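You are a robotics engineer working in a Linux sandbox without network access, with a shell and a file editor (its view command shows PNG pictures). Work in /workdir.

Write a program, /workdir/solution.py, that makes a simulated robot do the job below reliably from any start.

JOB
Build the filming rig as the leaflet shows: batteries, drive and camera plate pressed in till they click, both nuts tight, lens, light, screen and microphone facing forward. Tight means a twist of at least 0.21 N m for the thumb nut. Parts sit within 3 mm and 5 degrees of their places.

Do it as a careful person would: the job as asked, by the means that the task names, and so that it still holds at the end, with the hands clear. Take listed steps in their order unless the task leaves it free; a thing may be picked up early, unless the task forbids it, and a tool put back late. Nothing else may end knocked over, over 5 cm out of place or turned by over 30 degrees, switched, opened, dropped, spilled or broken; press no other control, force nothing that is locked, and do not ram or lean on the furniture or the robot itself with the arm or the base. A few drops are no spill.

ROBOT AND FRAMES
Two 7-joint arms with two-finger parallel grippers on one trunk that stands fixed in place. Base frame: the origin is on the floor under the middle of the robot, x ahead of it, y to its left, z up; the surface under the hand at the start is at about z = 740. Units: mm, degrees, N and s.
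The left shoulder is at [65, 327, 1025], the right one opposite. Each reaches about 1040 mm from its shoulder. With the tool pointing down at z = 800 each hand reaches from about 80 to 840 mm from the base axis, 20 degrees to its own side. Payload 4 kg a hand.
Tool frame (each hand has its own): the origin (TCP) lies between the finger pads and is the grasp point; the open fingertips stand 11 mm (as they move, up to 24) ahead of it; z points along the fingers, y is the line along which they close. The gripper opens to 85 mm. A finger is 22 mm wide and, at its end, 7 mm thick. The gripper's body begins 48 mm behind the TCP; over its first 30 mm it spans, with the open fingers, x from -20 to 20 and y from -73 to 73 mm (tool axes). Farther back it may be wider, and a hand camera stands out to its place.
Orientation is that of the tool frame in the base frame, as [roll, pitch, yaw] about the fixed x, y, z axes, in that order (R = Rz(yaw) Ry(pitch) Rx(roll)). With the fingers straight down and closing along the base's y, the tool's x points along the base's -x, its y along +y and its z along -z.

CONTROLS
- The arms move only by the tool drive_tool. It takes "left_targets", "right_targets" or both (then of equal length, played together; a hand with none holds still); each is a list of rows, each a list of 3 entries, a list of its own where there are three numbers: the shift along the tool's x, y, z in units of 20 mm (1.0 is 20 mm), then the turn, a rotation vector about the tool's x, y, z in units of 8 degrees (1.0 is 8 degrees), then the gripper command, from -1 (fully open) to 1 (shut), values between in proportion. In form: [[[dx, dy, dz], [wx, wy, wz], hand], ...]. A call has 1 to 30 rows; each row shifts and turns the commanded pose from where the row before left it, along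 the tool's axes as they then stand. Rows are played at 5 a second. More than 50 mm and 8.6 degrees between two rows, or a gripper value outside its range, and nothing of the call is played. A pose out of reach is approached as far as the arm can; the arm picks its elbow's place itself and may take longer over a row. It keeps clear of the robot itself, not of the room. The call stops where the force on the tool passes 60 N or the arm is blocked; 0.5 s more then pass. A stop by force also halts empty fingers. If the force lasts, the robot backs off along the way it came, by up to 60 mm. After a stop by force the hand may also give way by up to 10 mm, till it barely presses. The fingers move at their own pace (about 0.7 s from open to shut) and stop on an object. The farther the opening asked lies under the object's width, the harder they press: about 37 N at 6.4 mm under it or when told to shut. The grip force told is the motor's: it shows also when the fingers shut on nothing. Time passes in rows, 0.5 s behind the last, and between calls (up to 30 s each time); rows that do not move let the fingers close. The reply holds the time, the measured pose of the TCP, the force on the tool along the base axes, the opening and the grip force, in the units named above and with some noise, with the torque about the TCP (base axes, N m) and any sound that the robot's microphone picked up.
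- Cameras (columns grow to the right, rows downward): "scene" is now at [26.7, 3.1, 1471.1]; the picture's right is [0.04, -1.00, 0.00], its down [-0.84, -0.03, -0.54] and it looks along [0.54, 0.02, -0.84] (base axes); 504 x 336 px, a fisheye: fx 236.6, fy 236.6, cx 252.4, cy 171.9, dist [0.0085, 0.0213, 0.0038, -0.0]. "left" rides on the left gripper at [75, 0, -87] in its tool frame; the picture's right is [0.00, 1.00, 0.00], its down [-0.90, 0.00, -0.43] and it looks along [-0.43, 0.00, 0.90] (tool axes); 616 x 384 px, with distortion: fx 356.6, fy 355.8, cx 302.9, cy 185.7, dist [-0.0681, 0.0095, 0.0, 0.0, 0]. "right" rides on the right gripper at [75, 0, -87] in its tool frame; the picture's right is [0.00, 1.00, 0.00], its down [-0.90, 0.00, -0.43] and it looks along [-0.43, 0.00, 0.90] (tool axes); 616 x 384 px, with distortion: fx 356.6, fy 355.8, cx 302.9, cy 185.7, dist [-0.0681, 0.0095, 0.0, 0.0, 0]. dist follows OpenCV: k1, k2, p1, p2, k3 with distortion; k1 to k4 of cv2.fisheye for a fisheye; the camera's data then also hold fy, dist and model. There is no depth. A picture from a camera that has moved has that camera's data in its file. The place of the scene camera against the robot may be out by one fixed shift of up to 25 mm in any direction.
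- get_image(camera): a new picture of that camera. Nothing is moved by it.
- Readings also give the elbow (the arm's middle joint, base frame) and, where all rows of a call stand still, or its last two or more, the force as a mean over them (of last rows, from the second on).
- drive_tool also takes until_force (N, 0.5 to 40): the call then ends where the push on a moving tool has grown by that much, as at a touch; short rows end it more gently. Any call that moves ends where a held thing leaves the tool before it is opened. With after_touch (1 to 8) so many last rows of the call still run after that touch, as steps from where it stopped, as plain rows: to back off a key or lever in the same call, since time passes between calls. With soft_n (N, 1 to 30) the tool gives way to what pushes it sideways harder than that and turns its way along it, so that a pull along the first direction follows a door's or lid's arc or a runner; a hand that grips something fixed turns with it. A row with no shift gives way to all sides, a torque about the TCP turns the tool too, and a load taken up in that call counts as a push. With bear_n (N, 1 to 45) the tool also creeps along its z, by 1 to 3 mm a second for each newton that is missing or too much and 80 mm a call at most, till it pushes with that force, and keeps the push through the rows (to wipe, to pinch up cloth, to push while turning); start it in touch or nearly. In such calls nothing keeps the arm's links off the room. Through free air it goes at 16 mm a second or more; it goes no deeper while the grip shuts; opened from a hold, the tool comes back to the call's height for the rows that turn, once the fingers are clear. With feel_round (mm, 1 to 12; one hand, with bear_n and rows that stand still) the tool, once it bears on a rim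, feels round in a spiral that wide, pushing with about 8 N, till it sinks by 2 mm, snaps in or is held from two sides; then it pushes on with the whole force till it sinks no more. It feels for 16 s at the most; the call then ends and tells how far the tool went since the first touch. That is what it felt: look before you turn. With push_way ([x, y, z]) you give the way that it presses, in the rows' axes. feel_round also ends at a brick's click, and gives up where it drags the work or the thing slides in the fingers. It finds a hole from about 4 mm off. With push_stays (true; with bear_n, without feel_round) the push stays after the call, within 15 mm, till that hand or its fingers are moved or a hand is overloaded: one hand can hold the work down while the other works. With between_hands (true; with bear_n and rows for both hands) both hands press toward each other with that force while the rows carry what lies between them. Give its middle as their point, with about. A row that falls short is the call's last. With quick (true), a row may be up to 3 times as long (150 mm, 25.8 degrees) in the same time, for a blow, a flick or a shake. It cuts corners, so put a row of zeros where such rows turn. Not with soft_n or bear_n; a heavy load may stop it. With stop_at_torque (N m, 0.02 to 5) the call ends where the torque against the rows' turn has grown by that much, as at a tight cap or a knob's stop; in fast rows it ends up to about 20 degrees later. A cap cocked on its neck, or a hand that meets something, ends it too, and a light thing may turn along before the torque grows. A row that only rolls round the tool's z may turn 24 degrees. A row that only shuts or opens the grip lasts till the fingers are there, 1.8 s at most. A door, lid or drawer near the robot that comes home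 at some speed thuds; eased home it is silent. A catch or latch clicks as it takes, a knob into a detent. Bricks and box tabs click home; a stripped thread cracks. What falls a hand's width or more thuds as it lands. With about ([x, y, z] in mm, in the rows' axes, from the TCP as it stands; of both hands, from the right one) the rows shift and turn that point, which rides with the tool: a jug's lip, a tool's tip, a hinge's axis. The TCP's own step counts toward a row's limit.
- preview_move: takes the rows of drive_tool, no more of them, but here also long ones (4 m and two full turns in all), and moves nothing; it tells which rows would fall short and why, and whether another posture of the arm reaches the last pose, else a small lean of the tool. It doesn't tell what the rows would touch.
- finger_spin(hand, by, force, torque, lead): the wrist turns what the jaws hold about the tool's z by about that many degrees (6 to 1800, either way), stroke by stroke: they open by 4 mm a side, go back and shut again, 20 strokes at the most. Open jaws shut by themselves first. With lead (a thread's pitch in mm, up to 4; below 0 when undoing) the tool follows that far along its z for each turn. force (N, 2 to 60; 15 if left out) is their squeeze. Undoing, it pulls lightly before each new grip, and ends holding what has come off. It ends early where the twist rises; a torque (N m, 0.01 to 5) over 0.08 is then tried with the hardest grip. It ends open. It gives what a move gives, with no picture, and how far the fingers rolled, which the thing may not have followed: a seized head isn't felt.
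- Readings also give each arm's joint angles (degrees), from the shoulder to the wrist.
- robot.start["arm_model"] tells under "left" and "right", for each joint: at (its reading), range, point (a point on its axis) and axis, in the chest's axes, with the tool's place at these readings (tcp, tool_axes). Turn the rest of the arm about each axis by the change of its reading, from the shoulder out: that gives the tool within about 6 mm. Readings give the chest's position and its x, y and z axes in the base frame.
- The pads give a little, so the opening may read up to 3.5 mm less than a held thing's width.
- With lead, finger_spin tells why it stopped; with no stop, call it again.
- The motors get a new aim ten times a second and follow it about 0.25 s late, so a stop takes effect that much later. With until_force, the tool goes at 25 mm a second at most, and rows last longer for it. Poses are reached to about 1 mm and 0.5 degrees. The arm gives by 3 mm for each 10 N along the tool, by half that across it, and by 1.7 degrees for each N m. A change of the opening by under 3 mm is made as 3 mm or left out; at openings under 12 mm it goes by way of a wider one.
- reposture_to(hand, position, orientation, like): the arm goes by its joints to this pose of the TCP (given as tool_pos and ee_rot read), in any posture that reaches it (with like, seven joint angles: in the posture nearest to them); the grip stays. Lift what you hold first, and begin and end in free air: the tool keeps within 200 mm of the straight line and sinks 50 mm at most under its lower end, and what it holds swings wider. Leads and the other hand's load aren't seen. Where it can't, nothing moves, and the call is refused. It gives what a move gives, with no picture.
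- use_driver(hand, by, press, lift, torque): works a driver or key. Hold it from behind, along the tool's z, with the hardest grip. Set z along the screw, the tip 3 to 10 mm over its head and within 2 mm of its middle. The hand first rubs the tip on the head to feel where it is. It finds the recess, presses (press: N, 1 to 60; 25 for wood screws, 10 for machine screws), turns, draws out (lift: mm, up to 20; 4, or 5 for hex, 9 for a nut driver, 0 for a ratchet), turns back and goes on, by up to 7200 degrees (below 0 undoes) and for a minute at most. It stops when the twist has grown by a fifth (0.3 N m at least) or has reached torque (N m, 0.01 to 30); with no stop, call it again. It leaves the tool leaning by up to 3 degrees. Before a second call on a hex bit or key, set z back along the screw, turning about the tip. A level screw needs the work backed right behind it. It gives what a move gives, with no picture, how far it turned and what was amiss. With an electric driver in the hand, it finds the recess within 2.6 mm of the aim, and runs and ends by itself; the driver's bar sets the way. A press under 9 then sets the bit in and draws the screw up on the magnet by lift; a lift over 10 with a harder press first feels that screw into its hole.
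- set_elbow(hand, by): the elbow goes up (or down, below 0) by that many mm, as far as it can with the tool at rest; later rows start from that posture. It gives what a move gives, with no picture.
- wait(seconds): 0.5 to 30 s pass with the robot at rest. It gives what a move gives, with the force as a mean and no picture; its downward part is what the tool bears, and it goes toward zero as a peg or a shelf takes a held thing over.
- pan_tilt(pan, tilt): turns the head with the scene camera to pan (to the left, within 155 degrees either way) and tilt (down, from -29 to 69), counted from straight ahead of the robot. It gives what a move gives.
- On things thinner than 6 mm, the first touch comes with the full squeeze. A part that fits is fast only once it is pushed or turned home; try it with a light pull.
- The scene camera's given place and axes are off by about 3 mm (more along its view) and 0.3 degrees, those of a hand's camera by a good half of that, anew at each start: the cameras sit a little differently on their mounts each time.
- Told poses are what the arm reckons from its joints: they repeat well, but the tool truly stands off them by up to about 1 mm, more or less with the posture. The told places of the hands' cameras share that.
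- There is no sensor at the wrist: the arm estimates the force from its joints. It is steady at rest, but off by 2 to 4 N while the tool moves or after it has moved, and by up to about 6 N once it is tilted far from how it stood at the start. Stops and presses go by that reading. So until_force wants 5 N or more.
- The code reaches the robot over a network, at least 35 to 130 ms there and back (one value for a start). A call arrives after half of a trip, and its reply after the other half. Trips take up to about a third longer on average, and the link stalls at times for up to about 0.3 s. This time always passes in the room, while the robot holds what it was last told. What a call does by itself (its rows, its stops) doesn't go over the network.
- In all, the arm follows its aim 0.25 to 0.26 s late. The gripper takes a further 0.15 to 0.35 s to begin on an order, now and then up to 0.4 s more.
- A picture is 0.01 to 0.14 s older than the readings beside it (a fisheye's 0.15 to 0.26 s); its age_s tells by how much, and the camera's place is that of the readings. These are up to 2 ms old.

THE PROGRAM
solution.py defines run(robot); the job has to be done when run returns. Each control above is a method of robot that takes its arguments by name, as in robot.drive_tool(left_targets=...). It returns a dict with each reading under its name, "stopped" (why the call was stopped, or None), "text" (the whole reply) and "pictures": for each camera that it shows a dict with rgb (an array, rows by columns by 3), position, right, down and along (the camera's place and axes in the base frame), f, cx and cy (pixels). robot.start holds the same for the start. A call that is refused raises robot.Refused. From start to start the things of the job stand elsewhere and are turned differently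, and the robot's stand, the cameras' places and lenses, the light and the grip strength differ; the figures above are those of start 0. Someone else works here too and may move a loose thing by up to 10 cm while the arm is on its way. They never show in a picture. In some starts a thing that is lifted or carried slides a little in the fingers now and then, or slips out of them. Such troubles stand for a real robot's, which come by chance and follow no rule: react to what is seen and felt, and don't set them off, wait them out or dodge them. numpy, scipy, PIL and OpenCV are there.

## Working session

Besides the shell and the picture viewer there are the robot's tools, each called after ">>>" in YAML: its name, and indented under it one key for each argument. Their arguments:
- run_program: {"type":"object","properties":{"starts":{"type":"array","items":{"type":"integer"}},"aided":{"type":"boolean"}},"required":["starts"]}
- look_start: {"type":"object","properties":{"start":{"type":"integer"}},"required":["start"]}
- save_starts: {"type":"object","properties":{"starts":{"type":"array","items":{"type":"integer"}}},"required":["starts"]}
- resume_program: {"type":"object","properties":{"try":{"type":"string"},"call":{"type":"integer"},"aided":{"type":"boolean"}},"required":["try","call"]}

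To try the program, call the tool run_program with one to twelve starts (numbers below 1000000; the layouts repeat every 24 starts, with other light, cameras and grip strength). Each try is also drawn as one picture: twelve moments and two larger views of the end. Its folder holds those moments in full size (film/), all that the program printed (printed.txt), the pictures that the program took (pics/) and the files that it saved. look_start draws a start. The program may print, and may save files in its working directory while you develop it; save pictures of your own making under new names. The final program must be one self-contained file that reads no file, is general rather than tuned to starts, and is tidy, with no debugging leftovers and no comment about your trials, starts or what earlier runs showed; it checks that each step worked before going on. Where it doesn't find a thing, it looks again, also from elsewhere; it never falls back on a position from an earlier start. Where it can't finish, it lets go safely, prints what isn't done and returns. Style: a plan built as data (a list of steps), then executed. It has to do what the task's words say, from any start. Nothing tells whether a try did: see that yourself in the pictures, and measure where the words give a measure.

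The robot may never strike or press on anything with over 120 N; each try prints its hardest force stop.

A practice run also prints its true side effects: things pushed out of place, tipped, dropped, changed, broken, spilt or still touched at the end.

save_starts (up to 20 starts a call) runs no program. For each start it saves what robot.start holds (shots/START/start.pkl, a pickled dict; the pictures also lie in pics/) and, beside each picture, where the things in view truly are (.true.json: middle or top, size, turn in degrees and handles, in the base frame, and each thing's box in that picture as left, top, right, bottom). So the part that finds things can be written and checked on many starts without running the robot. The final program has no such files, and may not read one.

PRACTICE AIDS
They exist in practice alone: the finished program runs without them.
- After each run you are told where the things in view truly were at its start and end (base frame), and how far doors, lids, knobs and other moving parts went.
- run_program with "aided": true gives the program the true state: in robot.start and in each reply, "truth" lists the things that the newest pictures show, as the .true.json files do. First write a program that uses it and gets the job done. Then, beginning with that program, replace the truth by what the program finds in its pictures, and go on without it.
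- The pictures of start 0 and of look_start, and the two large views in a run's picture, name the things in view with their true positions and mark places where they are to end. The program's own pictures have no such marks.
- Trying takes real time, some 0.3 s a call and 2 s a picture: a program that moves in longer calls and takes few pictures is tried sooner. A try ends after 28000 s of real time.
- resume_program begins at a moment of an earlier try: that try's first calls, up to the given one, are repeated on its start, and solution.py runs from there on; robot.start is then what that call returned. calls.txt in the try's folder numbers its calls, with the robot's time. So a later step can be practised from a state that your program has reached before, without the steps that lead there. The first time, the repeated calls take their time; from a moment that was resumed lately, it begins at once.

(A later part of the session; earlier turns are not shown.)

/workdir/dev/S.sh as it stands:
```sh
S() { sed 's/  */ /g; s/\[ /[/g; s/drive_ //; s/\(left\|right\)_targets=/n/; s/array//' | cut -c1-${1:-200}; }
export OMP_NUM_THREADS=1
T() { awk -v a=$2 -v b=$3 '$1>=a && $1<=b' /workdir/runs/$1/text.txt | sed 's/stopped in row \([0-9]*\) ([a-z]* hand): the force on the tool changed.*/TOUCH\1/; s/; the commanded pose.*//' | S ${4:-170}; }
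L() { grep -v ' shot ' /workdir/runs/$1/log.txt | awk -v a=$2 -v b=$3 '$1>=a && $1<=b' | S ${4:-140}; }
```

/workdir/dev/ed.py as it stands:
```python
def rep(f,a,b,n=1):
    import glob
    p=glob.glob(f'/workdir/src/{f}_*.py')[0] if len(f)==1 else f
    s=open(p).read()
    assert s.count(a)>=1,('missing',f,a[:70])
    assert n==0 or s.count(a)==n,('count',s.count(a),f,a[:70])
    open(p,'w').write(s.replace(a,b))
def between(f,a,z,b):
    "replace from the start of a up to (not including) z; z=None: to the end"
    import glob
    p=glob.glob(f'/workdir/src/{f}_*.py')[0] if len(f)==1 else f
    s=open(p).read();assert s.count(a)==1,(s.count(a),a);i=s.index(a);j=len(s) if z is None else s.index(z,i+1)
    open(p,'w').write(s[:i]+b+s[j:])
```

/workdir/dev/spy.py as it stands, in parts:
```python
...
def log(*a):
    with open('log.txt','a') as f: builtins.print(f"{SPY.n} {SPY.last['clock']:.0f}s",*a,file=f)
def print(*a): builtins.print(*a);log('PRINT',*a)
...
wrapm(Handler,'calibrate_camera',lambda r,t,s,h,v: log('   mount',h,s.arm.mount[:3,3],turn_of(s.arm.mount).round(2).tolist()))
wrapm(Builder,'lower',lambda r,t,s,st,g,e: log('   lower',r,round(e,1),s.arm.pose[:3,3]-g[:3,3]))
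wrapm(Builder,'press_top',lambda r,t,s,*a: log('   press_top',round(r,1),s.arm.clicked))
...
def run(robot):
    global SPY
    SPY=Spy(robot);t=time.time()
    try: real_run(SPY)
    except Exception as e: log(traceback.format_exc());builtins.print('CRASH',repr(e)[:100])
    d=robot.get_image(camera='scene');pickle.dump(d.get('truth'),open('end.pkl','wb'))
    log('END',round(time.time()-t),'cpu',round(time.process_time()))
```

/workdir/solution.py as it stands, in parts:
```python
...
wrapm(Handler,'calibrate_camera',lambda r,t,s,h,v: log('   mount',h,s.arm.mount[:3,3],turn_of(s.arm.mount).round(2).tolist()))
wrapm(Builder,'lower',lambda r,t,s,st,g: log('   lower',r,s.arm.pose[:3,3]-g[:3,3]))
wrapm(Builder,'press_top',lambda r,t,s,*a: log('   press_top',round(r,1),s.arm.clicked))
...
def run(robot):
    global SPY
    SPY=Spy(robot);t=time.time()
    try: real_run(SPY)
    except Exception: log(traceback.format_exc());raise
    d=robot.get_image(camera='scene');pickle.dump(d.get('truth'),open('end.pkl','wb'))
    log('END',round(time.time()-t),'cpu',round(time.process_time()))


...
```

```bash
cd /workdir && cat src/h_*.py src/i_*.py
```

```text
# ---------------------------------------------------------------------------- handling

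SURVEY_Z = TABLE_Z + 355
HELD_FIRM = (0.7, 0.4, 0.7, 0.4, 0.7, 0.4)
HELD_SLIDING = (30, 0.4, 30, 0.4, 30, 0.4)
SETTLED = (1.5, 1.5, 1.0, 1.0, 1.0, 2.0)
FINE = (2, 1, 0.5)


class Handler:
    """Looks, carries and sets down, with one arm over the bench at a time."""

    def __init__(self, robot):
        self.arms = {hand: Arm(robot, hand) for hand in SIDES}
        self.arm = self.arms['left']
        self.bench = Bench()
        self.surveys, self.calibrated = 0, False

    def way_up(self, tool):
        """Poses that lead from a tool pose to where hand and load swing clear of all parts."""
        arm = self.arm
        top = max([BOARD_Z + 140] + [apply(pose, shape.corners)[:, 2].max() for shape, pose in self.bench.bodies()])
        tips = apply(inverse(arm.load.grasp.tool), arm.load.kind.shape.corners) if arm.load else np.zeros((1, 3))
        length = max(norm(tips + WRIST_TO_TCP * Z).max(), WRIST_TO_TCP + 25)
        rise = max(top + 45 + length - apply(tool, -WRIST_TO_TCP * Z)[2], 0)
        return [within_reach(arm.hand, shift(z=min(rise / 2, 90)) @ tool), eased(arm.hand, shift(z=rise) @ tool)]

    def in_lane(self, tool):
        """The pose drawn back from whatever stands behind the board."""
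        behind = apply(inverse(self.bench.board), tool[:3, 3])[0] - self.bench.half[0]
        return shift(-max(behind + 130, 0)) @ tool if tool[2, 3] < SURVEY_Z - 10 else tool

    def aside(self, tool):
        """A pose high over a tool pose from which the camera sees the gap between the fingers at a slant."""
        top = self.way_up(tool)[-1]
        across = 70 * unit(top[:3, 1] * [1, 1, 0])
        sides = [within_reach(self.arm.hand, shift(*(side * across)) @ top) for side in (-1, 1)]
        return min(sides, key=lambda pose: 2 * pose[0, 3] + norm(to_wrist(self.arm.hand, pose)))

    def climb(self):
        way = self.way_up(self.arm.aim)
        if self.bench.board is not None and not close_to(self.arm.aim, self.in_lane(way[-1]), 8, 1):
            self.arm.move(*way, self.in_lane(way[-1]))

    def park(self):
        if not close_to(self.arm.aim, self.arm.parking, 20, 10):
            self.climb()
            self.arm.swing_to(self.arm.parking)

    def use(self, hand):
        if hand != self.arm.hand:
            self.park()
            self.arm = self.arms[hand]
        return self.arm

    def fly_over(self, tool):
        """Brings the hand to the clear pose over a tool pose."""
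        top = self.way_up(tool)[-1]
        if not close_to(self.way_up(self.arm.aim)[-1], top, 90, 25):
            self.climb()
            self.arm.swing_to(self.in_lane(top), tool)
        if not close_to(self.arm.aim, top, 2, 1):
            self.arm.move(*self.way_up(self.arm.aim), top)

    def come_down(self, tool):
        self.arm.move(*reversed(self.way_up(tool)), tool)

    def look(self):
        view, part = self.arm.look(), self.arm.load
        if part:
            if not self.arm.holds(part.grasp.width):
                raise Setback(f'the {part.kind.name} slipped out of the fingers')
            part.pose = view.tool @ inverse(part.grasp.tool)
            view.blockers.append(part.body)
        return view

    def load_is_steady(self, view):
        """Renews the grasp from how the load now looks in the fingers; tells whether it has hardly slid."""
        part, grasp, bare = self.arm.load, self.arm.load.grasp, copy.copy(view)
        bare.blockers, pads = view.blockers[:1], view.tool @ shift(z=10)
        move, support = fit([bare], [(grasp.appearance, part.pose)], (), HELD_FIRM, (1, 0.5), pads)
        results = [(1.05 * support, move)]
        for x, z, pitch in itertools.product((0, -6, 6), (0, -6, 6, 14), (0, -12, 12, -35, 35)):
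            guess = pads @ shift(x, 0, z) @ turn(pitch * Y) @ inverse(pads)
            move, support = fit([bare], [(grasp.appearance, guess @ part.pose)], (), HELD_SLIDING, axes=pads)
            move = move @ guess
            way, angle = apply(move, pads[:3, 3]) - pads[:3, 3], norm(turn_of(move))
            oddness = (angle / 30) ** 2 + (norm(way[:2]) / 20) ** 2 + (way[2] / (25 if way[2] > 0 else 50)) ** 2
            results.append((support * (1 - min(oddness, 0.3)), move))
        _, move = highest(results)
        steady, part.pose = close_to(move @ part.pose, part.pose, 3, 2), move @ part.pose
        part.grasp = replace(grasp, tool=inverse(part.pose) @ view.tool)
        return steady

    def survey(self):
        """Photographs the whole bench with both hands, from other places each time, and finds all parts."""
        bench, views = self.bench, {}
        for hand in SIDES:
            self.use(hand)
            self.park()
        for hand in SIDES:
            self.use(hand)
            views[hand] = [self.look()]
        if bench.board is None:
            bench.find_board(sum(views.values(), []))
        depth, spread = ((110, 0), (135, 50), (70, -50))[self.surveys % 3]
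        self.surveys += 1
        for hand, side in SIDES.items():
            arm = self.use(hand)
            spots = [(-depth, 450), (-depth, 270), (-depth, 90), (depth, 90), (depth, 270), (depth, 450)]
            for x, y in spots:
                spot = apply(bench.board, [x - 30, side * (y + spread), SURVEY_Z - BOARD_Z])
                arm.swing_to(within_reach(hand, placed(spot, pointing_down(0, 25))))
                views[hand].append(self.look())
        bench.find_board(sum(views.values(), []))
        bench.find_rig(sum(views.values(), []))
        if not self.calibrated:
            for hand in reversed(SIDES):
                self.calibrate_camera(hand, views[hand])
            self.calibrated = True
            bench.move_rig(bench.fit_rig(best_views(sum(views.values(), []), bench.base.pose[:3, 3], 6))[1])
        bench.take_stock(sum(views.values(), []))

    def calibrate_camera(self, hand, views):
        """Adds three views of the base to a hand's views, and finds from all how its camera sits."""
        arm, spot = self.use(hand), self.bench.base.pose[:3, 3] + [-20, 40 * SIDES[hand], 190]
        for yaw in (-120, 0, 120):
            arm.swing_to(within_reach(hand, placed(spot, pointing_down(heading(spot - shoulder(hand)) + yaw))))
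            views.append(self.look())
        arm.mount = calibrate(views, *self.bench.base.body)

    def take(self, transfer):
        """Looks at a part once more from close by; if it lies as planned, grips it and lifts it."""
        arm, part, grasp, tool = self.use(transfer.hand), transfer.part, transfer.grasp, transfer.pick.tool
        upward = unit(Z - tool[2, 1] * tool[:3, 1])
        hover = within_reach(arm.hand, shift(*(65 * upward)) @ tool)
        self.fly_over(self.aside(hover))
        arm.set_opening(max(transfer.pick.opening, 40))
        views = [self.look()]
        self.come_down(hover)
        views.append(self.look())
        score, pose = self.bench.refine(views, part, part.pose)
        pose = part.kind.nearest(pose, part.pose)
        as_planned = close_to(pose, part.pose, 5, 6)
        if score < (PLAUSIBLE if close_to(pose, part.pose, 9, 15) else CONVINCING):
            raise Setback(f'the {part.kind.name} is not where it was')
        tool, part.pose = pose @ inverse(part.pose) @ tool, pose
        if not as_planned:
            return
        arm.set_opening(transfer.pick.opening)
        arm.aim = hover
        arm.line(within_reach(arm.hand, shift(*(50 * upward)) @ tool), shift(*(30 * upward)) @ tool, tool,
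                 stride=5, until_force=TOUCH + 1)
        if not close_to(arm.pose, tool, 4, 2):
            raise Setback(f'the fingers met something beside the {part.kind.name}')
        arm.set_opening(0)
        if not arm.holds(grasp.width):
            raise Setback(f'the fingers did not close on the {part.kind.name}')
        view, error, shape = arm.look(), inverse(tool) @ arm.pose, part.kind.shape
        pose = view.tool @ inverse(grasp.tool @ shift(*(error[:3, 3] * [1, 0, 1])) @ turn(turn_of(error) * Y))
        pose = fit([view], [(shape, pose)], (), HELD_FIRM, FINE, view.tool)[0] @ pose
        arm.load, part.grasp = part, replace(grasp, tool=inverse(pose) @ view.tool, appearance=as_seen(view, shape, pose))
        if not arm.line(shift(z=20) @ arm.aim, stride=5, until_force=20):
            self.let_go()
            raise Setback(f'the {part.kind.name} did not come up in the fingers')

    def let_go(self):
        """Opens the fingers a little; a load is taken to stay where it is."""
        arm, part = self.arm, self.arm.load
        if part:
            part.pose = arm.pose @ inverse(part.grasp.tool) if arm.holds(part.grasp.width) else None
            part.grasp = arm.load = None
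        arm.set_opening(max(arm.width + PLACE_PLAY[0], 15))

    def set_down(self, target):
        arm, part = self.arm, self.arm.load
        for _ in range(4):
            tool = Planner(self.bench, part).reach(arm.hand, target, part.grasp).tool
            if tool is None:
                break
            self.fly_over(tool)
            if self.load_is_steady(self.look()):
                self.come_down(shift(z=target.rise) @ tool)
                arm.line(shift(z=-4) @ tool, stride=3, until_force=TOUCH - 1)
                self.let_go()
                return
        raise Setback(f'there is no way to set the {part.kind.name} down')

    def recover(self):
        """Frees the hand after a setback, keeping a load that it still holds."""
        arm = self.arm
        arm.line(arm.aim)
        if not arm.holds(arm.load.grasp.width) if arm.load else arm.opening == 0:
            self.let_go()
        self.climb()


# ---------------------------------------------------------------------------- building

ATTEMPTS = 8
STOPOVER_COST = 50.0
CLICK_FORCE = 44.0
NUT_TORQUE, NUT_PITCH, NUT_TRAVEL = 0.32, 1.25, 7.5


@dataclass
class Step:
    """One step of the leaflet: a part goes straight down onto a host and is then finished.

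    The part meets its host at entry mm over its seat, and is lowered to proud mm over it.
    """
    title: str
    kind: Kind
    host: Kind
    seat: tuple
    entry: float
    proud: float
    finish: Callable


class Builder(Handler):
    """Carries out the steps."""

    def host(self, step):
        return next(part for part in self.bench.rig if part.kind is step.host)

    def seat(self, step):
        return self.host(step).pose @ shift(*step.seat)

    def target(self, step):
        """The seat, or the way into it from where the part may be let go if the fingers have no room."""
        if step.kind is NUT:
            return Target([self.seat(step) @ shift(z=NUT_TRAVEL)], [0], 20, lean=5)
        heights = np.linspace(0, max(0.65 * step.entry, step.proud + 3), 6)
        return Target([self.seat(step) @ shift(z=height) for height in heights], 8 * np.sqrt(heights), step.entry + 10)

    def height_over_seat(self, step, pose):
        """How high a part stands over its seat; infinite if it is not in line with it."""
        kind, seat = step.kind, self.seat(step)
        offset = inverse(seat) @ kind.nearest(pose, seat)
        way, axis = apply(offset, kind.shape.middle) - kind.shape.middle, kind.round_about
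        angle = norm(turn_of(offset)) if axis is None else angle_between(offset[:3, :3] @ axis, axis)
        return abs(way[2]) if norm(way[:2]) < 3 and angle < 5 else np.inf

    def loose(self, step):
        return [part for part in self.bench.parts
                if part.kind is step.kind and part.pose is not None and not (part.in_rig or part.grasp)]

    def carry_out(self, step):
        """Works at a step till it is done, looking the bench over again after each setback."""
        upset, stopovers = self.bench.stands is None, 0
        for attempt in range(1, ATTEMPTS + 1):
            try:
                if upset:
                    self.recover()
                    self.survey()
                upset = False
                part = next((p for p in self.loose(step) if self.height_over_seat(step, p.pose) < step.entry + 2), None)
                part = part or self.bring(step, STOPOVER_COST * (1 + 3 * stopovers))
                if part:
                    step.finish(self, step, part)
                    part.in_rig = True
                    return
                stopovers += 1
            except Setback as setback:
                print(f'{step.title}: {setback}')
                upset = True
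                if attempt == ATTEMPTS:
                    raise
        raise Setback(f'the {step.kind.name} could not be brought to its seat')

    def fetch(self, step, stopover_cost):
        """Takes a part for a step. Returns where it has to stop over first, if anywhere."""
        planners = [Planner(self.bench, part) for part in self.loose(step)]
        if not planners:
            raise Setback(f'no {step.kind.name} is in sight')
        seat = self.target(step)
        best, stopover = cheapest(planner.transfer(planner.part.pose, seat) for planner in planners), None
        for planner in planners if best.cost > stopover_cost + 70 else ():
            place = planner.stopover(seat)
            transfer = planner.transfer(planner.part.pose, place)
            transfer.cost += stopover_cost
            if transfer.cost < best.cost:
                best, stopover = transfer, place
        if best.part is None:
            raise Setback(f'the {step.kind.name} lies where it cannot be gripped')
        self.take(best)
        return stopover

    def bring(self, step, stopover_cost):
        """Returns a part that is lowered into its seat and still held, or None if it lies on the board yet."""
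        loaded = [hand for hand, arm in self.arms.items() if arm.load]
        stopover = None if loaded else self.fetch(step, stopover_cost)
        part = self.use(loaded[0]).load if loaded else self.arm.load
        if not part or stopover is None and self.insert(step, part):
            return part
        self.set_down(stopover or Planner(self.bench, part).stopover(self.target(step)))
        return None

    def insert(self, step, part):
        """Lines the held part up by sight and lowers it; tells whether it went in."""
        arm, host, misses = self.arm, self.host(step), 0

        def goal(height):
            return shift(z=height) @ host.pose @ on_host @ inverse(part.grasp.tool)

        for _ in range(7):
            tool = Planner(self.bench, part).reach(arm.hand, self.target(step), part.grasp).tool
            if tool is None or misses == 2:
                break
            early = self.height_over_seat(step, tool @ inverse(part.grasp.tool))
            on_host = inverse(host.pose) @ shift(z=-early) @ tool @ inverse(part.grasp.tool)
            self.fly_over(within_reach(arm.hand, goal(step.entry + 20)))
            if not self.check_approach():
                continue
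            self.come_down(within_reach(arm.hand, goal(step.entry + 20)))
            if not self.check_approach(host):
                continue
            arm.settle(goal(step.entry + 8))
            if self.lower(step, goal(0), early):
                return True
            misses += 1
        return False

    def check_approach(self, host=None):
        """Renews the pose of the rig, and of a host with play in it, if they show. Tells whether the load is steady."""
        view, bench = self.look(), self.bench
        if sum(t.weight.sum() for t in trace([view], [part.body for part in bench.rig], (), 1)) > 40:
            support, move = bench.fit_rig([view])
            if support < 1.4 * PLAUSIBLE:
                raise Setback('the rig is not where it was')
            bench.move_rig(move)
            if host not in (None, bench.base):
                host.pose = scored([view], *host.body, bench.bodies(host), freedom=HELD_FIRM, tolerances=FINE)[1]
        return self.load_is_steady(view)

    def lower(self, step, seated, early):
        """Lowers the load to early mm over its seat, feeling for the opening if it lands before that."""
        arm, enough = self.arm, max(step.proud, early) + 2.5
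        arm.clicked = False

        def height():
            return arm.pose[2, 3] - seated[2, 3]

        for search in ({}, {'feel_round': 2}, {'feel_round': 4}, None):
            drop = height() - early + 5
            arm.line(shift(z=-drop) @ arm.aim, stride=3 if drop < 40 else 5, until_force=TOUCH)
            if not arm.holds(arm.load.grasp.width):
                raise Setback(f'the {step.kind.name} slipped out of the fingers')
            if search is None or height() < enough:
                break
            arm.bear_down(18, **search)
            if height() < enough:
                break
        return height() < enough

    def inspect(self, step, part):
        """Draws the empty hand back, looks at the part twice and returns its height over the seat."""
        arm = self.arm
        arm.move(shift(z=25) @ arm.aim, within_reach(arm.hand, shift(z=60) @ arm.aim), stride=26)
        arm.set_opening(max(arm.opening, 45))
        views = [self.look()]
        arm.move(*self.way_up(arm.aim), self.aside(arm.aim))
        views.append(self.look())
        self.bench.move_rig(self.bench.fit_rig(views)[1])
        score, part.pose = highest(
            scored(views, part.kind.shape, guess, self.bench.bodies(part), freedom=SETTLED, tolerances=FINE)
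            for guess in (self.seat(step), part.kind.nearest(part.pose, self.seat(step))))
        height = self.height_over_seat(step, part.pose)
        if score < PLAUSIBLE or height > step.entry + 2:
            raise Setback(f'the {part.kind.name} is not seen in its place')
        return height

    def reach_over(self, part, grasps, opening):
        """Brings whichever empty hand suits best to just over one of several tool poses on a part."""
        planner, target = Planner(self.bench, part), Target([part.pose], [0], 20)
        hand, reach = min(((hand, planner.reach(hand, target, grasp)) for hand in SIDES for grasp in grasps),
                          key=lambda option: option[1].cost + 10 * (option[0] != self.arm.hand))
        if reach.tool is None:
            raise Setback(f'the {part.kind.name} is out of reach')
        self.use(hand)
        self.fly_over(reach.tool)
        self.arm.set_opening(opening)
        self.come_down(shift(z=target.rise) @ reach.tool)
        return reach.tool

    def press_top(self, step, part, force):
        """Presses on a part with the shut fingers and returns the height over the seat that they feel."""
        body = part.kind.shape.solids[0]
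        top = shift(*(body.middle + body.half * Z))
        part.pose = self.seat(step)
        pokes = [Grasp(top @ pointing_down(yaw) @ shift(z=-fingertip(0)), 0) for yaw in range(0, 360, 45)]
        tool = self.reach_over(part, pokes, 0)
        self.arm.clicked = False
        self.arm.line(shift(z=-3) @ tool, stride=3, until_force=TOUCH)
        for share in (0.5, 1.0, 1.0):
            self.arm.bear_down(share * force)
        return self.arm.pose[2, 3] - tool[2, 3]

    def let_rest(self, step, part):
        if part.grasp:
            self.let_go()
            if self.inspect(step, part) < 2.5:
                return
        self.press_top(step, part, 12)
        if self.inspect(step, part) > 3:
            raise Setback(f'the {part.kind.name} stands proud')

    def click_in(self, step, part):
        """Pushes the part home as it is held if the fingers are over its middle, else by pressing on its top."""
        arm, grasp = self.arm, part.grasp
        if grasp:
            tip = apply(inverse(part.kind.nearest(part.pose, self.seat(step))) @ part.pose @ grasp.tool, fingertip(grasp.width) * Z)
            if norm(tip[:2]) < 8 and arm.aim[2, 2] < -0.9:
                if tip[2] < step.entry + 1 and not arm.clicked:
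                    arm.set_opening(grasp.width + 6)
                    arm.move(shift(z=self.seat(step)[2, 3] + step.entry + 5 - apply(arm.pose, fingertip(grasp.width) * Z)[2]) @ arm.aim)
                    arm.set_opening(0)
                for force, search in ((CLICK_FORCE / 2, {}), (CLICK_FORCE, {}), (CLICK_FORCE, {}), (CLICK_FORCE, {'feel_round': 2})):
                    if arm.holds(grasp.width) and not arm.clicked:
                        arm.bear_down(force, **search)
            self.let_go()
            if self.inspect(step, part) < 2.5 and arm.clicked:
                return
        height = self.press_top(step, part, CLICK_FORCE)
        if height > (3 if self.arm.clicked else 1):
            raise Setback(f'the {part.kind.name} has not clicked')

    def start_thread(self):
        """Turns the held nut most of a turn onto its rod, and tries with a light pull whether it has caught."""
        arm = self.arm
        touch, axis = arm.pose, (arm.pose @ inverse(arm.load.grasp.tool))[:3, 3]
        sense = np.sign(wrap(posture(arm.hand, touch @ turn(Z))[6] - posture(arm.hand, touch)[6]))
        last = min(155 - sense * arm.reading('joint angles')[6], 300)

        def rolled(degrees, height):
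            return nudge(np.array([0, 0, height, 0, 0, -degrees]), axis) @ touch

        arm.aim = touch
        arm.move(*(rolled(share * (last - 300), -1) for share in (0.5, 1)))
        arm.line(*(rolled(last - 300 * share, share - 3) for share in (1, 0.5, 0)), stop_at_torque=NUT_TORQUE)
        turned = placed([*arm.pose[:2, 3], touch[2, 3]], arm.pose)
        arm.line(shift(z=3) @ turned, stride=2)
        if arm.pose[2, 3] > touch[2, 3] + 1.2:
            self.set_down(Planner(self.bench, arm.load).stopover())
            raise Setback('the nut has not caught its thread')
        arm.move(shift(z=-1) @ turned)

    def screw_down(self, step, part):
        """Runs a nut down till the twist rises, and once more to be sure that it turns no further."""
        pinch = part.kind.pinches[0]
        lift = 3.5 + fingertip(pinch.width)
        travel = NUT_TRAVEL if part.grasp else self.height_over_seat(step, part.pose)
        if part.grasp:
            self.start_thread()
        else:
            part.pose = self.seat(step) @ shift(z=travel)
            tool = self.reach_over(part, [Grasp(shift(z=lift) @ pointing_down(0), pinch.width)], pinch.width + 12)
            self.arm.move(tool, stride=3, until_force=TOUCH)
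        arm, was_tight = self.arm, False
        part.grasp = arm.load = None
        for degrees in (360, 900, 900, 720, 720, 720, 720):
            rolled, tight = arm.spin(degrees, NUT_TORQUE, NUT_PITCH)
            travel = max(travel - NUT_PITCH * rolled / 360, 0)
            score, part.pose = scored([self.look()], part.kind.shape, self.seat(step) @ shift(z=travel),
                                      self.bench.bodies(part), freedom=SETTLED, tolerances=FINE)
            if score < PLAUSIBLE:
                raise Setback('the nut is not on its rod')
            if tight and was_tight:
                break
            was_tight = tight
            spot = [*part.pose[:2, 3], self.seat(step)[2, 3] + travel + lift]
            arm.settle(placed(spot, pointing_down(heading(arm.pose[:, 0]))))
        else:
            raise Setback('the nut does not get tight')
        if self.inspect(step, part) > 2.5:
            raise Setback('the nut binds before it is down')

    def stand_clear(self):
        """Sets down what is still held and parks both arms."""
        for hand in (self.arm.hand, *SIDES):
            try:
                arm = self.use(hand)
                self.recover()
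                if arm.load:
                    self.set_down(Planner(self.bench, arm.load).stopover())
                self.park()
            except Setback as setback:
                print(f'While standing clear: {setback}')


# ---------------------------------------------------------------------------- the plan
# Left and right are as seen from the rig's front, the side away from the batteries.

PLAN = [
    Step('press in the left battery', BATTERY, BASE, (-95, 46, 16), 8, 4.5, Builder.click_in),
    Step('press in the right battery', BATTERY, BASE, (-15, 46, 16), 8, 4.5, Builder.click_in),
    Step('press in the drive', DRIVE, BASE, (85, 50, 16), 13, 4.5, Builder.click_in),
    Step('press in the camera plate', PLATE, BASE, (0, -20, 16), 5, 4, Builder.click_in),
    Step('set the camera on its plate', CAMERA, PLATE, (0, 0, 14), 7, 0.5, Builder.let_rest),
    Step('slide the left grip on', GRIP, BASE, (-110, -20, 16), 117, 1.5, Builder.let_rest),
    Step('slide the right grip on', GRIP, BASE, (110, -20, 16), 117, 1.5, Builder.let_rest),
    Step('lay the top bar on', BAR, BASE, (0, -20, 116), 17, 1.5, Builder.let_rest),
    Step('tighten the left thumb nut', NUT, BASE, (-110, -20, 124), 9, NUT_TRAVEL, Builder.screw_down),
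    Step('tighten the right thumb nut', NUT, BASE, (110, -20, 124), 9, NUT_TRAVEL, Builder.screw_down),
    Step('stand the light in its shoe', LIGHT, BAR, (-60, 2.5, 8), 13, 1, Builder.let_rest),
    Step('stand the receiver in its shoe', RECEIVER, BAR, (0, 0, 8), 13, 1, Builder.let_rest),
    Step('stand the cradle in its shoe', CRADLE, BAR, (60, 0, 8), 13, 1, Builder.let_rest),
    Step('slide the filter into the light', FILTER, LIGHT, (0, -11.7, 26), 46, 1.5, Builder.let_rest),
    Step('lay the microphone in its cradle', MICROPHONE, CRADLE, (0, 0, 40), 15, 0.5, Builder.let_rest),
]


def run(robot):
    builder, remaining = Builder(robot), list(PLAN)
    try:
        while remaining:
            builder.carry_out(remaining[0])
            remaining.pop(0)
    except Setback:
        print('Not done: ' + '; '.join(step.title for step in remaining))
    finally:
        builder.stand_clear()
```

```bash
cd /workdir && cat src/f_*.py src/g_*.py
```

```text
# ------------------------------------------------------------------------------ motion

UPPER_ARM, FOREARM, WRIST_TO_TCP = 420.8, 314.4, 309.5
SIDES = {'left': 1, 'right': -1}
WIDE_OPEN = 85.0
TOUCH = 7.0


def shoulder(hand):
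    return np.array([60.0, 330.0 * SIDES[hand], 1025.0])


def to_wrist(hand, tool):
    return tool[:3, 3] - WRIST_TO_TCP * tool[:3, 2] - shoulder(hand)


def posture(hand, tool):
    """The joint angles that reach a tool pose with the elbow at its highest."""
    wrist = to_wrist(hand, tool)
    stretch, bearing, side = norm(wrist), heading(wrist), SIDES[hand]
    cosines = [(UPPER_ARM ** 2 + stretch ** 2 - FOREARM ** 2) / (2 * UPPER_ARM * stretch),
               (stretch ** 2 - UPPER_ARM ** 2 - FOREARM ** 2) / (2 * UPPER_ARM * FOREARM)]
    rise, bend = np.degrees(np.arccos(np.clip(cosines, -1, 1)))
    pitch = np.degrees(np.arccos(wrist[2] / stretch)) - rise
    rest = turn(-(pitch + bend) * Y) @ turn(-bearing * Z) @ tool
    twist, nod, roll = heading(rest[:, 2]), np.degrees(np.arccos(np.clip(rest[2, 2], -1, 1))), -heading(rest[2])
    return np.array([-side * bearing, pitch, 0.0, bend, side * twist, nod, side * roll])


def strain(hand, tool):
    """How awkward a tool pose is for the arm; infinite where it is out of reach."""
    joints, stretch = posture(hand, tool), norm(to_wrist(hand, tool))
    spare = np.array([(stretch - 250) / 3, (728 - stretch) / 2, 72 - joints[0], 120 + joints[0], 120 - abs(joints[4]),
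                      113 - joints[5], joints[5] - 4, 165 - abs(joints[6])])
    return np.inf if spare.min() < 0 else 30 * np.sum(np.exp(-spare / 7))


def within_reach(hand, tool):
    """The tool pose, moved level toward the shoulder as far as it has to be."""
    wrist = to_wrist(hand, tool)
    outward = wrist * [1, 1, 0]
    excess = norm(outward) - np.sqrt(max(715 ** 2 - wrist[2] ** 2, 0))
    return shift(*(-max(excess, 0) * unit(outward))) @ tool


def eased(hand, tool):
    """The tool pose brought within reach, and turned upright about the wrist as far as it has to be."""
    tool = within_reach(hand, tool)
    wrist, righting = apply(tool, -WRIST_TO_TCP * Z), np.append(0 * Z, swing(tool[:3, 2], -Z))
    poses = (nudge(share * righting, wrist) @ tool for share in np.linspace(0, 1, 9))
    return next((pose for pose in poses if strain(hand, pose) < np.inf), tool)


class Arm:
    """One arm with its gripper, its camera and its load. aim is the pose that the rows have commanded."""

    def __init__(self, robot, hand):
        self.robot, self.hand, self.reply = robot, hand, robot.start
        self.aim, self.opening = self.pose, min(self.width, WIDE_OPEN)
        self.load, self.clicked = None, False
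        picture, camera = robot.start['pictures'][hand], np.eye(4)
        camera[:3] = np.column_stack([picture[key] for key in ('right', 'down', 'along', 'position')])
        self.mount = inverse(self.pose) @ placed(camera[:3, 3], turn(turn_of(camera)))
        self.parking = shift(380, 520 * SIDES[hand], 1200) @ pointing_down(90 * SIDES[hand])

    def reading(self, name):
        return np.array(self.reply[f'{self.hand}_{name}'], float)

    @property
    def pose(self):
        pose = shift(*self.reading('tool_pos'))
        pose[:3, :3] = Rotation.from_euler('xyz', self.reading('ee_rot'), degrees=True).as_matrix()
        return pose

    @property
    def width(self):
        return float(self.reading('grip_width'))

    def holds(self, width):
        return max(1.5, width - 4.5) < self.width < width + 3

    def command(self, control, **arguments):
        """Calls one of the robot's controls; tells whether it ran without a stop."""
        try:
            self.reply = getattr(self.robot, control)(**arguments)
        except self.robot.Refused as refusal:
            raise Setback(f'{control} was refused: {refusal}') from refusal
        self.aim = self.pose
        self.clicked |= bool(re.search('heard:.*(snap|click)', self.reply['text']))
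        return not self.reply['stopped']

    def row(self, move=np.eye(4)):
        return [(move[:3, 3] / 20).tolist(), (turn_of(move) / 8).tolist(), 1 - 2 * self.opening / WIDE_OPEN]

    def play(self, rows, **options):
        return all(self.command('drive_tool', **{f'{self.hand}_targets': rows[first:first + 30]}, **options)
                   for first in range(0, len(rows), 30))

    def line(self, *goals, stride=40.0, **options):
        """Moves straight through poses, by stride mm a row; tells whether nothing stopped it."""
        poses = [self.aim]
        for goal in goals:
            start = poses[-1]
            way, twist = goal[:3, 3] - start[:3, 3], turn_of(inverse(start) @ goal)
            count = int(max(norm(way) / stride, norm(twist) / min(stride, 8))) + 1
            poses += [shift(*(k / count * way)) @ start @ turn(k / count * twist) for k in range(1, count + 1)]
        arrived = self.play([self.row(inverse(a) @ b) for a, b in zip(poses, poses[1:])], **options)
        if arrived:
            self.aim = goals[-1]
        return arrived

    def move(self, *goals, **options):
        """Like line, where nothing should be in the way. It makes up for what an earlier push left over."""
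        for _ in range(2):
            if not self.line(*goals, **options):
                raise Setback(self.reply['stopped'])
            if close_to(self.pose, self.aim, 4, 3):
                return
            self.aim, goals = self.pose, goals[-1:]
        if not close_to(self.pose, goals[-1], 15, 5):
            raise Setback(f'the {self.hand} arm fell short')

    def settle(self, goal):
        """Moves to a near pose and takes out what the joints' friction leaves over."""
        self.move(goal)
        for _ in range(2):
            if not close_to(self.pose, goal, 0.6, 0.3):
                miss = inverse(self.pose) @ goal
                self.move(self.aim @ shift(*(0.6 * miss[:3, 3])) @ turn(0.8 * turn_of(miss)))
                self.aim = goal

    def swing_to(self, goal, bound_for=None):
        """Moves through free air by the joints, ending with the elbow up and the wrist ready for a later pose."""
        inward = -unit(to_wrist(self.hand, goal) * [1, 1, 0])
        for short in (0, 50, 120):
            stage = eased(self.hand, shift(*(short * inward)) @ goal) if short else goal
            joints = posture(self.hand, stage)
            joints[6] = posture(self.hand, stage if bound_for is None else bound_for)[6]
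            orientation = Rotation.from_matrix(stage[:3, :3]).as_euler('xyz', degrees=True)
            try:
                arrived = self.command('reposture_to', hand=self.hand, position=stage[:3, 3].tolist(),
                                       orientation=orientation.tolist(), like=joints.tolist())
            except Setback:
                continue
            if not arrived:
                raise Setback(self.reply['stopped'])
            self.aim = stage
            if short:
                self.move(goal)
            return
        raise Setback(f'the {self.hand} arm finds no way')

    def bear_down(self, force, **options):
        self.play([self.row()] * 4, bear_n=force, push_way=(-self.aim[2, :3]).tolist(), **options)

    def spin(self, degrees, torque, lead):
        """Turns a nut in strokes. Returns how far the fingers rolled, and whether the twist rose to torque."""
        self.command('finger_spin', hand=self.hand, by=degrees, force=20, torque=torque, lead=lead)
        self.opening, stop = self.width, self.reply['stopped'] or ''
        if stop and 'twist' not in stop:
            raise Setback(stop)
        return self.reply['fingers rolled'], 'rose to the torque' in stop

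    def set_opening(self, opening):
        self.opening = float(np.clip(opening, 0, WIDE_OPEN))
        self.play([self.row()] * 2)

    def look(self):
        self.line(self.aim)
        picture = self.robot.get_image(camera=self.hand)['pictures'][self.hand]
        return View(picture, self.pose, self.width, self.mount)


# ---------------------------------------------------------------------- grasp planning

STEEPEST_LEAN = 70.0
PICK_PLAY, PLACE_PLAY = (16, 9), (9,)


@dataclass
class Reach:
    """A tool pose at which the fingers open or shut, and how wide they may open there."""
    cost: float = np.inf
    tool: np.ndarray = None
    opening: float = None


@dataclass
class Target:
    """Poses, each with a cost, at any of which a part may be; the tool comes straight down from rise above."""
    poses: list
    costs: list
    rise: float = 30.0
    lean: float = STEEPEST_LEAN
    plays: tuple = PLACE_PLAY


@dataclass
class Transfer:
    """A way to take a part such that the same hand can put it at a target."""
    cost: float = np.inf
    part: Part = None
    hand: str = None
    grasp: Grasp = None
    pick: Reach = None


def cheapest(options):
    return min(options, key=lambda option: option.cost)


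class Planner:
    """Chooses the hand, the grasp and the tool poses for moving one part."""

    def __init__(self, bench, part):
        self.bench, self.part, self.kind = bench, part, part.kind
        self.obstacles = np.vstack([bench.stands, *(apply(pose, shape.points) for shape, pose in bench.bodies(part))])

    def crowding(self, tool, width, opening):
        """What it costs that the hand comes near things at a tool pose and on the way up from it."""
        shut, spread = hand_shape(round(width)), hand_shape(round(opening))
        corners = apply(tool, np.vstack([*shut.hulls[:2], *spread.hulls]))
        floor = self.bench.headroom(corners, 4)
        if floor < 0.3 or corners[:, 0].min() < 110:
            return np.inf
        near = self.obstacles[np.all((self.obstacles > corners.min(axis=0) - 12)
                                     & (self.obstacles < corners.max(axis=0) + 12), axis=1)]
        gap = min(shape.distance(apply(inverse(tool), near - height * Z)).min(initial=12)
                  for shape, height in ((shut, 0), (spread, 0), (spread, 30), (spread, 70)))
        if gap < 0.5:
            return np.inf
        behind_board = apply(inverse(self.bench.board), corners[corners[:, 2] < 1080])[:, 0].max() - self.bench.half[0]
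        return 40 * np.exp(-gap / 2.5) + 15 * np.exp(-floor) + (max(behind_board, 0) / 9) ** 2

    def candidates(self, target, grasp):
        """The (cost, tool pose) pairs that bring the part to a target, the most upright first."""
        tools = (np.array(target.poses)[:, None] @ self.kind.equivalents @ grasp.tool).reshape(-1, 4, 4)
        leans = np.degrees(np.arccos(np.clip(-tools[:, 2, 2], -1, 1)))
        costs = np.repeat(target.costs, len(self.kind.equivalents)) + leans ** 2 / 60 + leans / 4
        costs += 60 * np.maximum(-tools[:, 2, 0] - 0.2, 0)
        return [(costs[k], tools[k]) for k in np.argsort(costs) if leans[k] < target.lean]

    def reach(self, hand, target, grasp, limit=np.inf):
        """The cheapest way, under a limit, for a hand to have the part at a target in this grasp."""
        best = Reach(limit)
        for cost, tool in self.candidates(target, grasp):
            if cost >= best.cost:
                break
            cost += max(strain(hand, tool), strain(hand, shift(z=target.rise) @ tool))
            for rank, play in enumerate(target.plays):
                if cost + 12 * rank < best.cost:
                    opening = min(max(grasp.width + play, 15), WIDE_OPEN)
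                    total = cost + 12 * rank + self.crowding(tool, grasp.width, opening)
                    best = cheapest([best, Reach(total, tool, opening)])
        return best if best.tool is not None else Reach()

    def fits_hand(self, grasp):
        points = apply(inverse(grasp.tool), self.kind.shape.points)
        return all(hand_shape(round(grasp.width + play)).distance(points).min() > 1 for play in (4, 12))

    def transfer(self, start, target):
        """The cheapest way to take the part at one pose and put it at a target."""
        source, best, promising = Target([start], [0], plays=PICK_PLAY), Transfer(), []
        for grasp in self.kind.grasps:
            picks = self.candidates(source, grasp)
            places = picks and self.candidates(target, grasp)
            if places:
                promising.append((grasp.cost + picks[0][0] + places[0][0], grasp))
        for least, grasp in sorted(promising, key=lambda pair: pair[0]):
            if least >= best.cost:
                break
            for hand in SIDES if self.fits_hand(grasp) else ():
                pick = self.reach(hand, source, grasp, best.cost - grasp.cost)
                if pick.tool is not None:
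                    place = self.reach(hand, target, grasp, best.cost - grasp.cost - pick.cost)
                    best = cheapest([best, Transfer(grasp.cost + pick.cost + place.cost, self.part, hand, grasp, pick)])
        return best

    def free_spots(self):
        """A few (cost, place) pairs on the board that have room and that both hands reach, if they can."""
        bench, room = self.bench, norm((self.kind.shape.high - self.kind.shape.low)[:2]) / 2
        grid = itertools.product(spaced(bench.half[0] - 35, 25), spaced(bench.half[1] - 35, 25), [0])
        rated, spots = [], []
        for spot in apply(bench.board, list(grid)):
            clear = min(norm(self.obstacles[:, :2] - spot[:2]).min(), 15 - bench.off_board(spot)) - min(room, 60)
            easier, harder = sorted(strain(hand, shift(*(spot + 90 * Z)) @ pointing_down(0)) for hand in SIDES)
            rated.append((min(easier, 80) + min(harder, 10) + 30 * np.exp(-clear / 20), spot))
        for cost, spot in sorted(rated, key=lambda pair: pair[0]):
            if len(spots) < 8 and all(norm(spot - other) > 70 for _, other in spots):
                spots.append((cost, spot))
        return spots

    def has_room(self, pose):
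        shape = self.kind.shape
        near = self.obstacles[norm(self.obstacles - apply(pose, shape.middle)) < shape.radius + 70]
        gap = min(shape.distance(apply(inverse(pose), near - height * Z)).min(initial=9) for height in (0, 20, 40, 60))
        return gap > 6 and self.bench.off_board(apply(pose, shape.corners)).max() < 0

    def stopover(self, seat=None):
        """Where to set the part down, each pose with what it would cost to take it from there to a seat."""
        kind, poses, costs = self.kind, [], []
        if kind is FILTER:
            return Target([self.part.first_pose], [300])
        for (cost, spot), rest, yaw in itertools.product(self.free_spots(), kind.rests, range(0, 360, 45)):
            lying = turn(yaw * Z) @ rest @ shift(*-kind.shape.middle)
            pose = shift(*(spot - apply(lying, kind.shape.corners)[:, 2].min() * Z)) @ lying
            as_now = np.max((rest @ kind.equivalents)[:, 2, :3] @ self.part.pose[2, :3]) > 0.97
            if self.has_room(pose):
                onward = self.transfer(pose, seat).cost if seat and (as_now or rest is kind.rests[0]) else np.inf
                poses.append(pose)
                costs.append(cost + min(onward, 200 + 2 * kind.tilt(pose)))
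        if not poses:
            raise Setback(f'there is no room to set the {kind.name} down')
        return Target(poses, costs)
```

```bash
cd /workdir/dev && python3 - <<'E'
from ed import *
rep('spy.py',"lambda r,t,s,st,g: log('   lower',r,","lambda r,t,s,st,g,e: log('   lower',r,round(e,1),")
rep('spy.py',"except Exception: log(traceback.format_exc());raise","except Exception as e: log(traceback.format_exc());builtins.print('CRASH',repr(e)[:100])")
E
source S.sh; ls ../runs | tail -8; L 012_start49 0 400 | grep -v 'seek\|judge\|File\|^ ' | tail -20;  echo; grep -n 'left the tool' ../runs/012_start70/text.txt | S
```

```text
011_start62
011_start70
012_start49
012_start51
012_start57
012_start59
012_start61
012_start70
44 74s rig 0.43 [491.2 -95.6 747.7] -90.29 err [-1.8 0.4 0. ] yaw -0.3 tilt 0.0/0
44 74s rig 0.21 [491.6 -95.6 747.7] 89.71 err [-1.4 0.4 0. ] yaw 179.7 tilt 0.0/0
53 106s mount right [72.2 0.3 -88.2] [-19.93, -19.77, 87.98]
64 143s mount left [77.9 0.3 -91. ] [-19.85, -19.89, 88.33]
64 143s rig 0.66 [492.5 -96.8 747.7] -90.13 err [-0.5 -0.8 0. ] yaw -0.1 tilt 0.0/0
64 143s plan battery 6 43.3 left (36, 0, 15, 15, 11, 52) 0.5s
64 143s plan battery 6 43.3 left (36, 0, 15, 15, 11, 52) 0.5s
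76 192s PRINT press in the left battery: the fingers did not close on the battery
121 252s board [532. -98. 748.] 0.0 [168. 438.]
121 252s rig 0.6 [492.4 -96.7 747.7] -90.17 err [-0.6 -0.7 0. ] yaw -0.2 tilt 0.0/0
121 252s rig 0.6 [492.3 -96.7 747.9] -90.17 err [-0.7 -0.7 0.2] yaw -0.2 tilt 0.0/0
121 252s rig 0.26 [492.5 -96.8 747.9] 89.81 err [-0.5 -0.8 0.2] yaw 179.8 tilt 0.0/0
121 252s plan battery 6 43.3 left (36, 0, 15, 15, 11, 52) 0.5s
121 252s plan battery 6 46.6 left (36, 26, 0, 0, 2, 52) 0.4s
140 309s rig 0.62 [492.2 -97. 747.9] -90.22 err [-0.8 -1. 0.2] yaw -0.2 tilt 0.0/0
140 309s held battery 0.53 0.54 [-0.1 0.3 0.1] [-0. 0.1 0.2] err [0.3 -1.5 0. ] yaw -0.6 tilt 30.1/30
143 312s rig 0.6 [492.8 -97.3 747.9] -90.16 err [-0.2 -1.3 0.2] yaw -0.2 tilt 0.0/0
143 312s held battery 0.52 0.55 [0. 0.3 -0.2] [0.1 0.1 -0.1] err [1. -1.2 -0. ] yaw 0.1 tilt 30.0/30
158 361s held battery 0.47 0.64 [-0.2 -0.6 -0.4] [-0. 0.7 -0.1] err [0.9 0.3 -1.2] yaw 0.0 tilt 0.8/2
165 382s Traceback (most recent call last):

56:79 189.2 insert>fly_over>climb l n7 [604. 45.5 899.7] [179.8 -15.1 44.8] F [0.3 0.5 0.1] w 15.2 [36 45 2 66 14 65 -84] stopped in row 4 (left hand): the held thing left the tool; the commanded pose
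```

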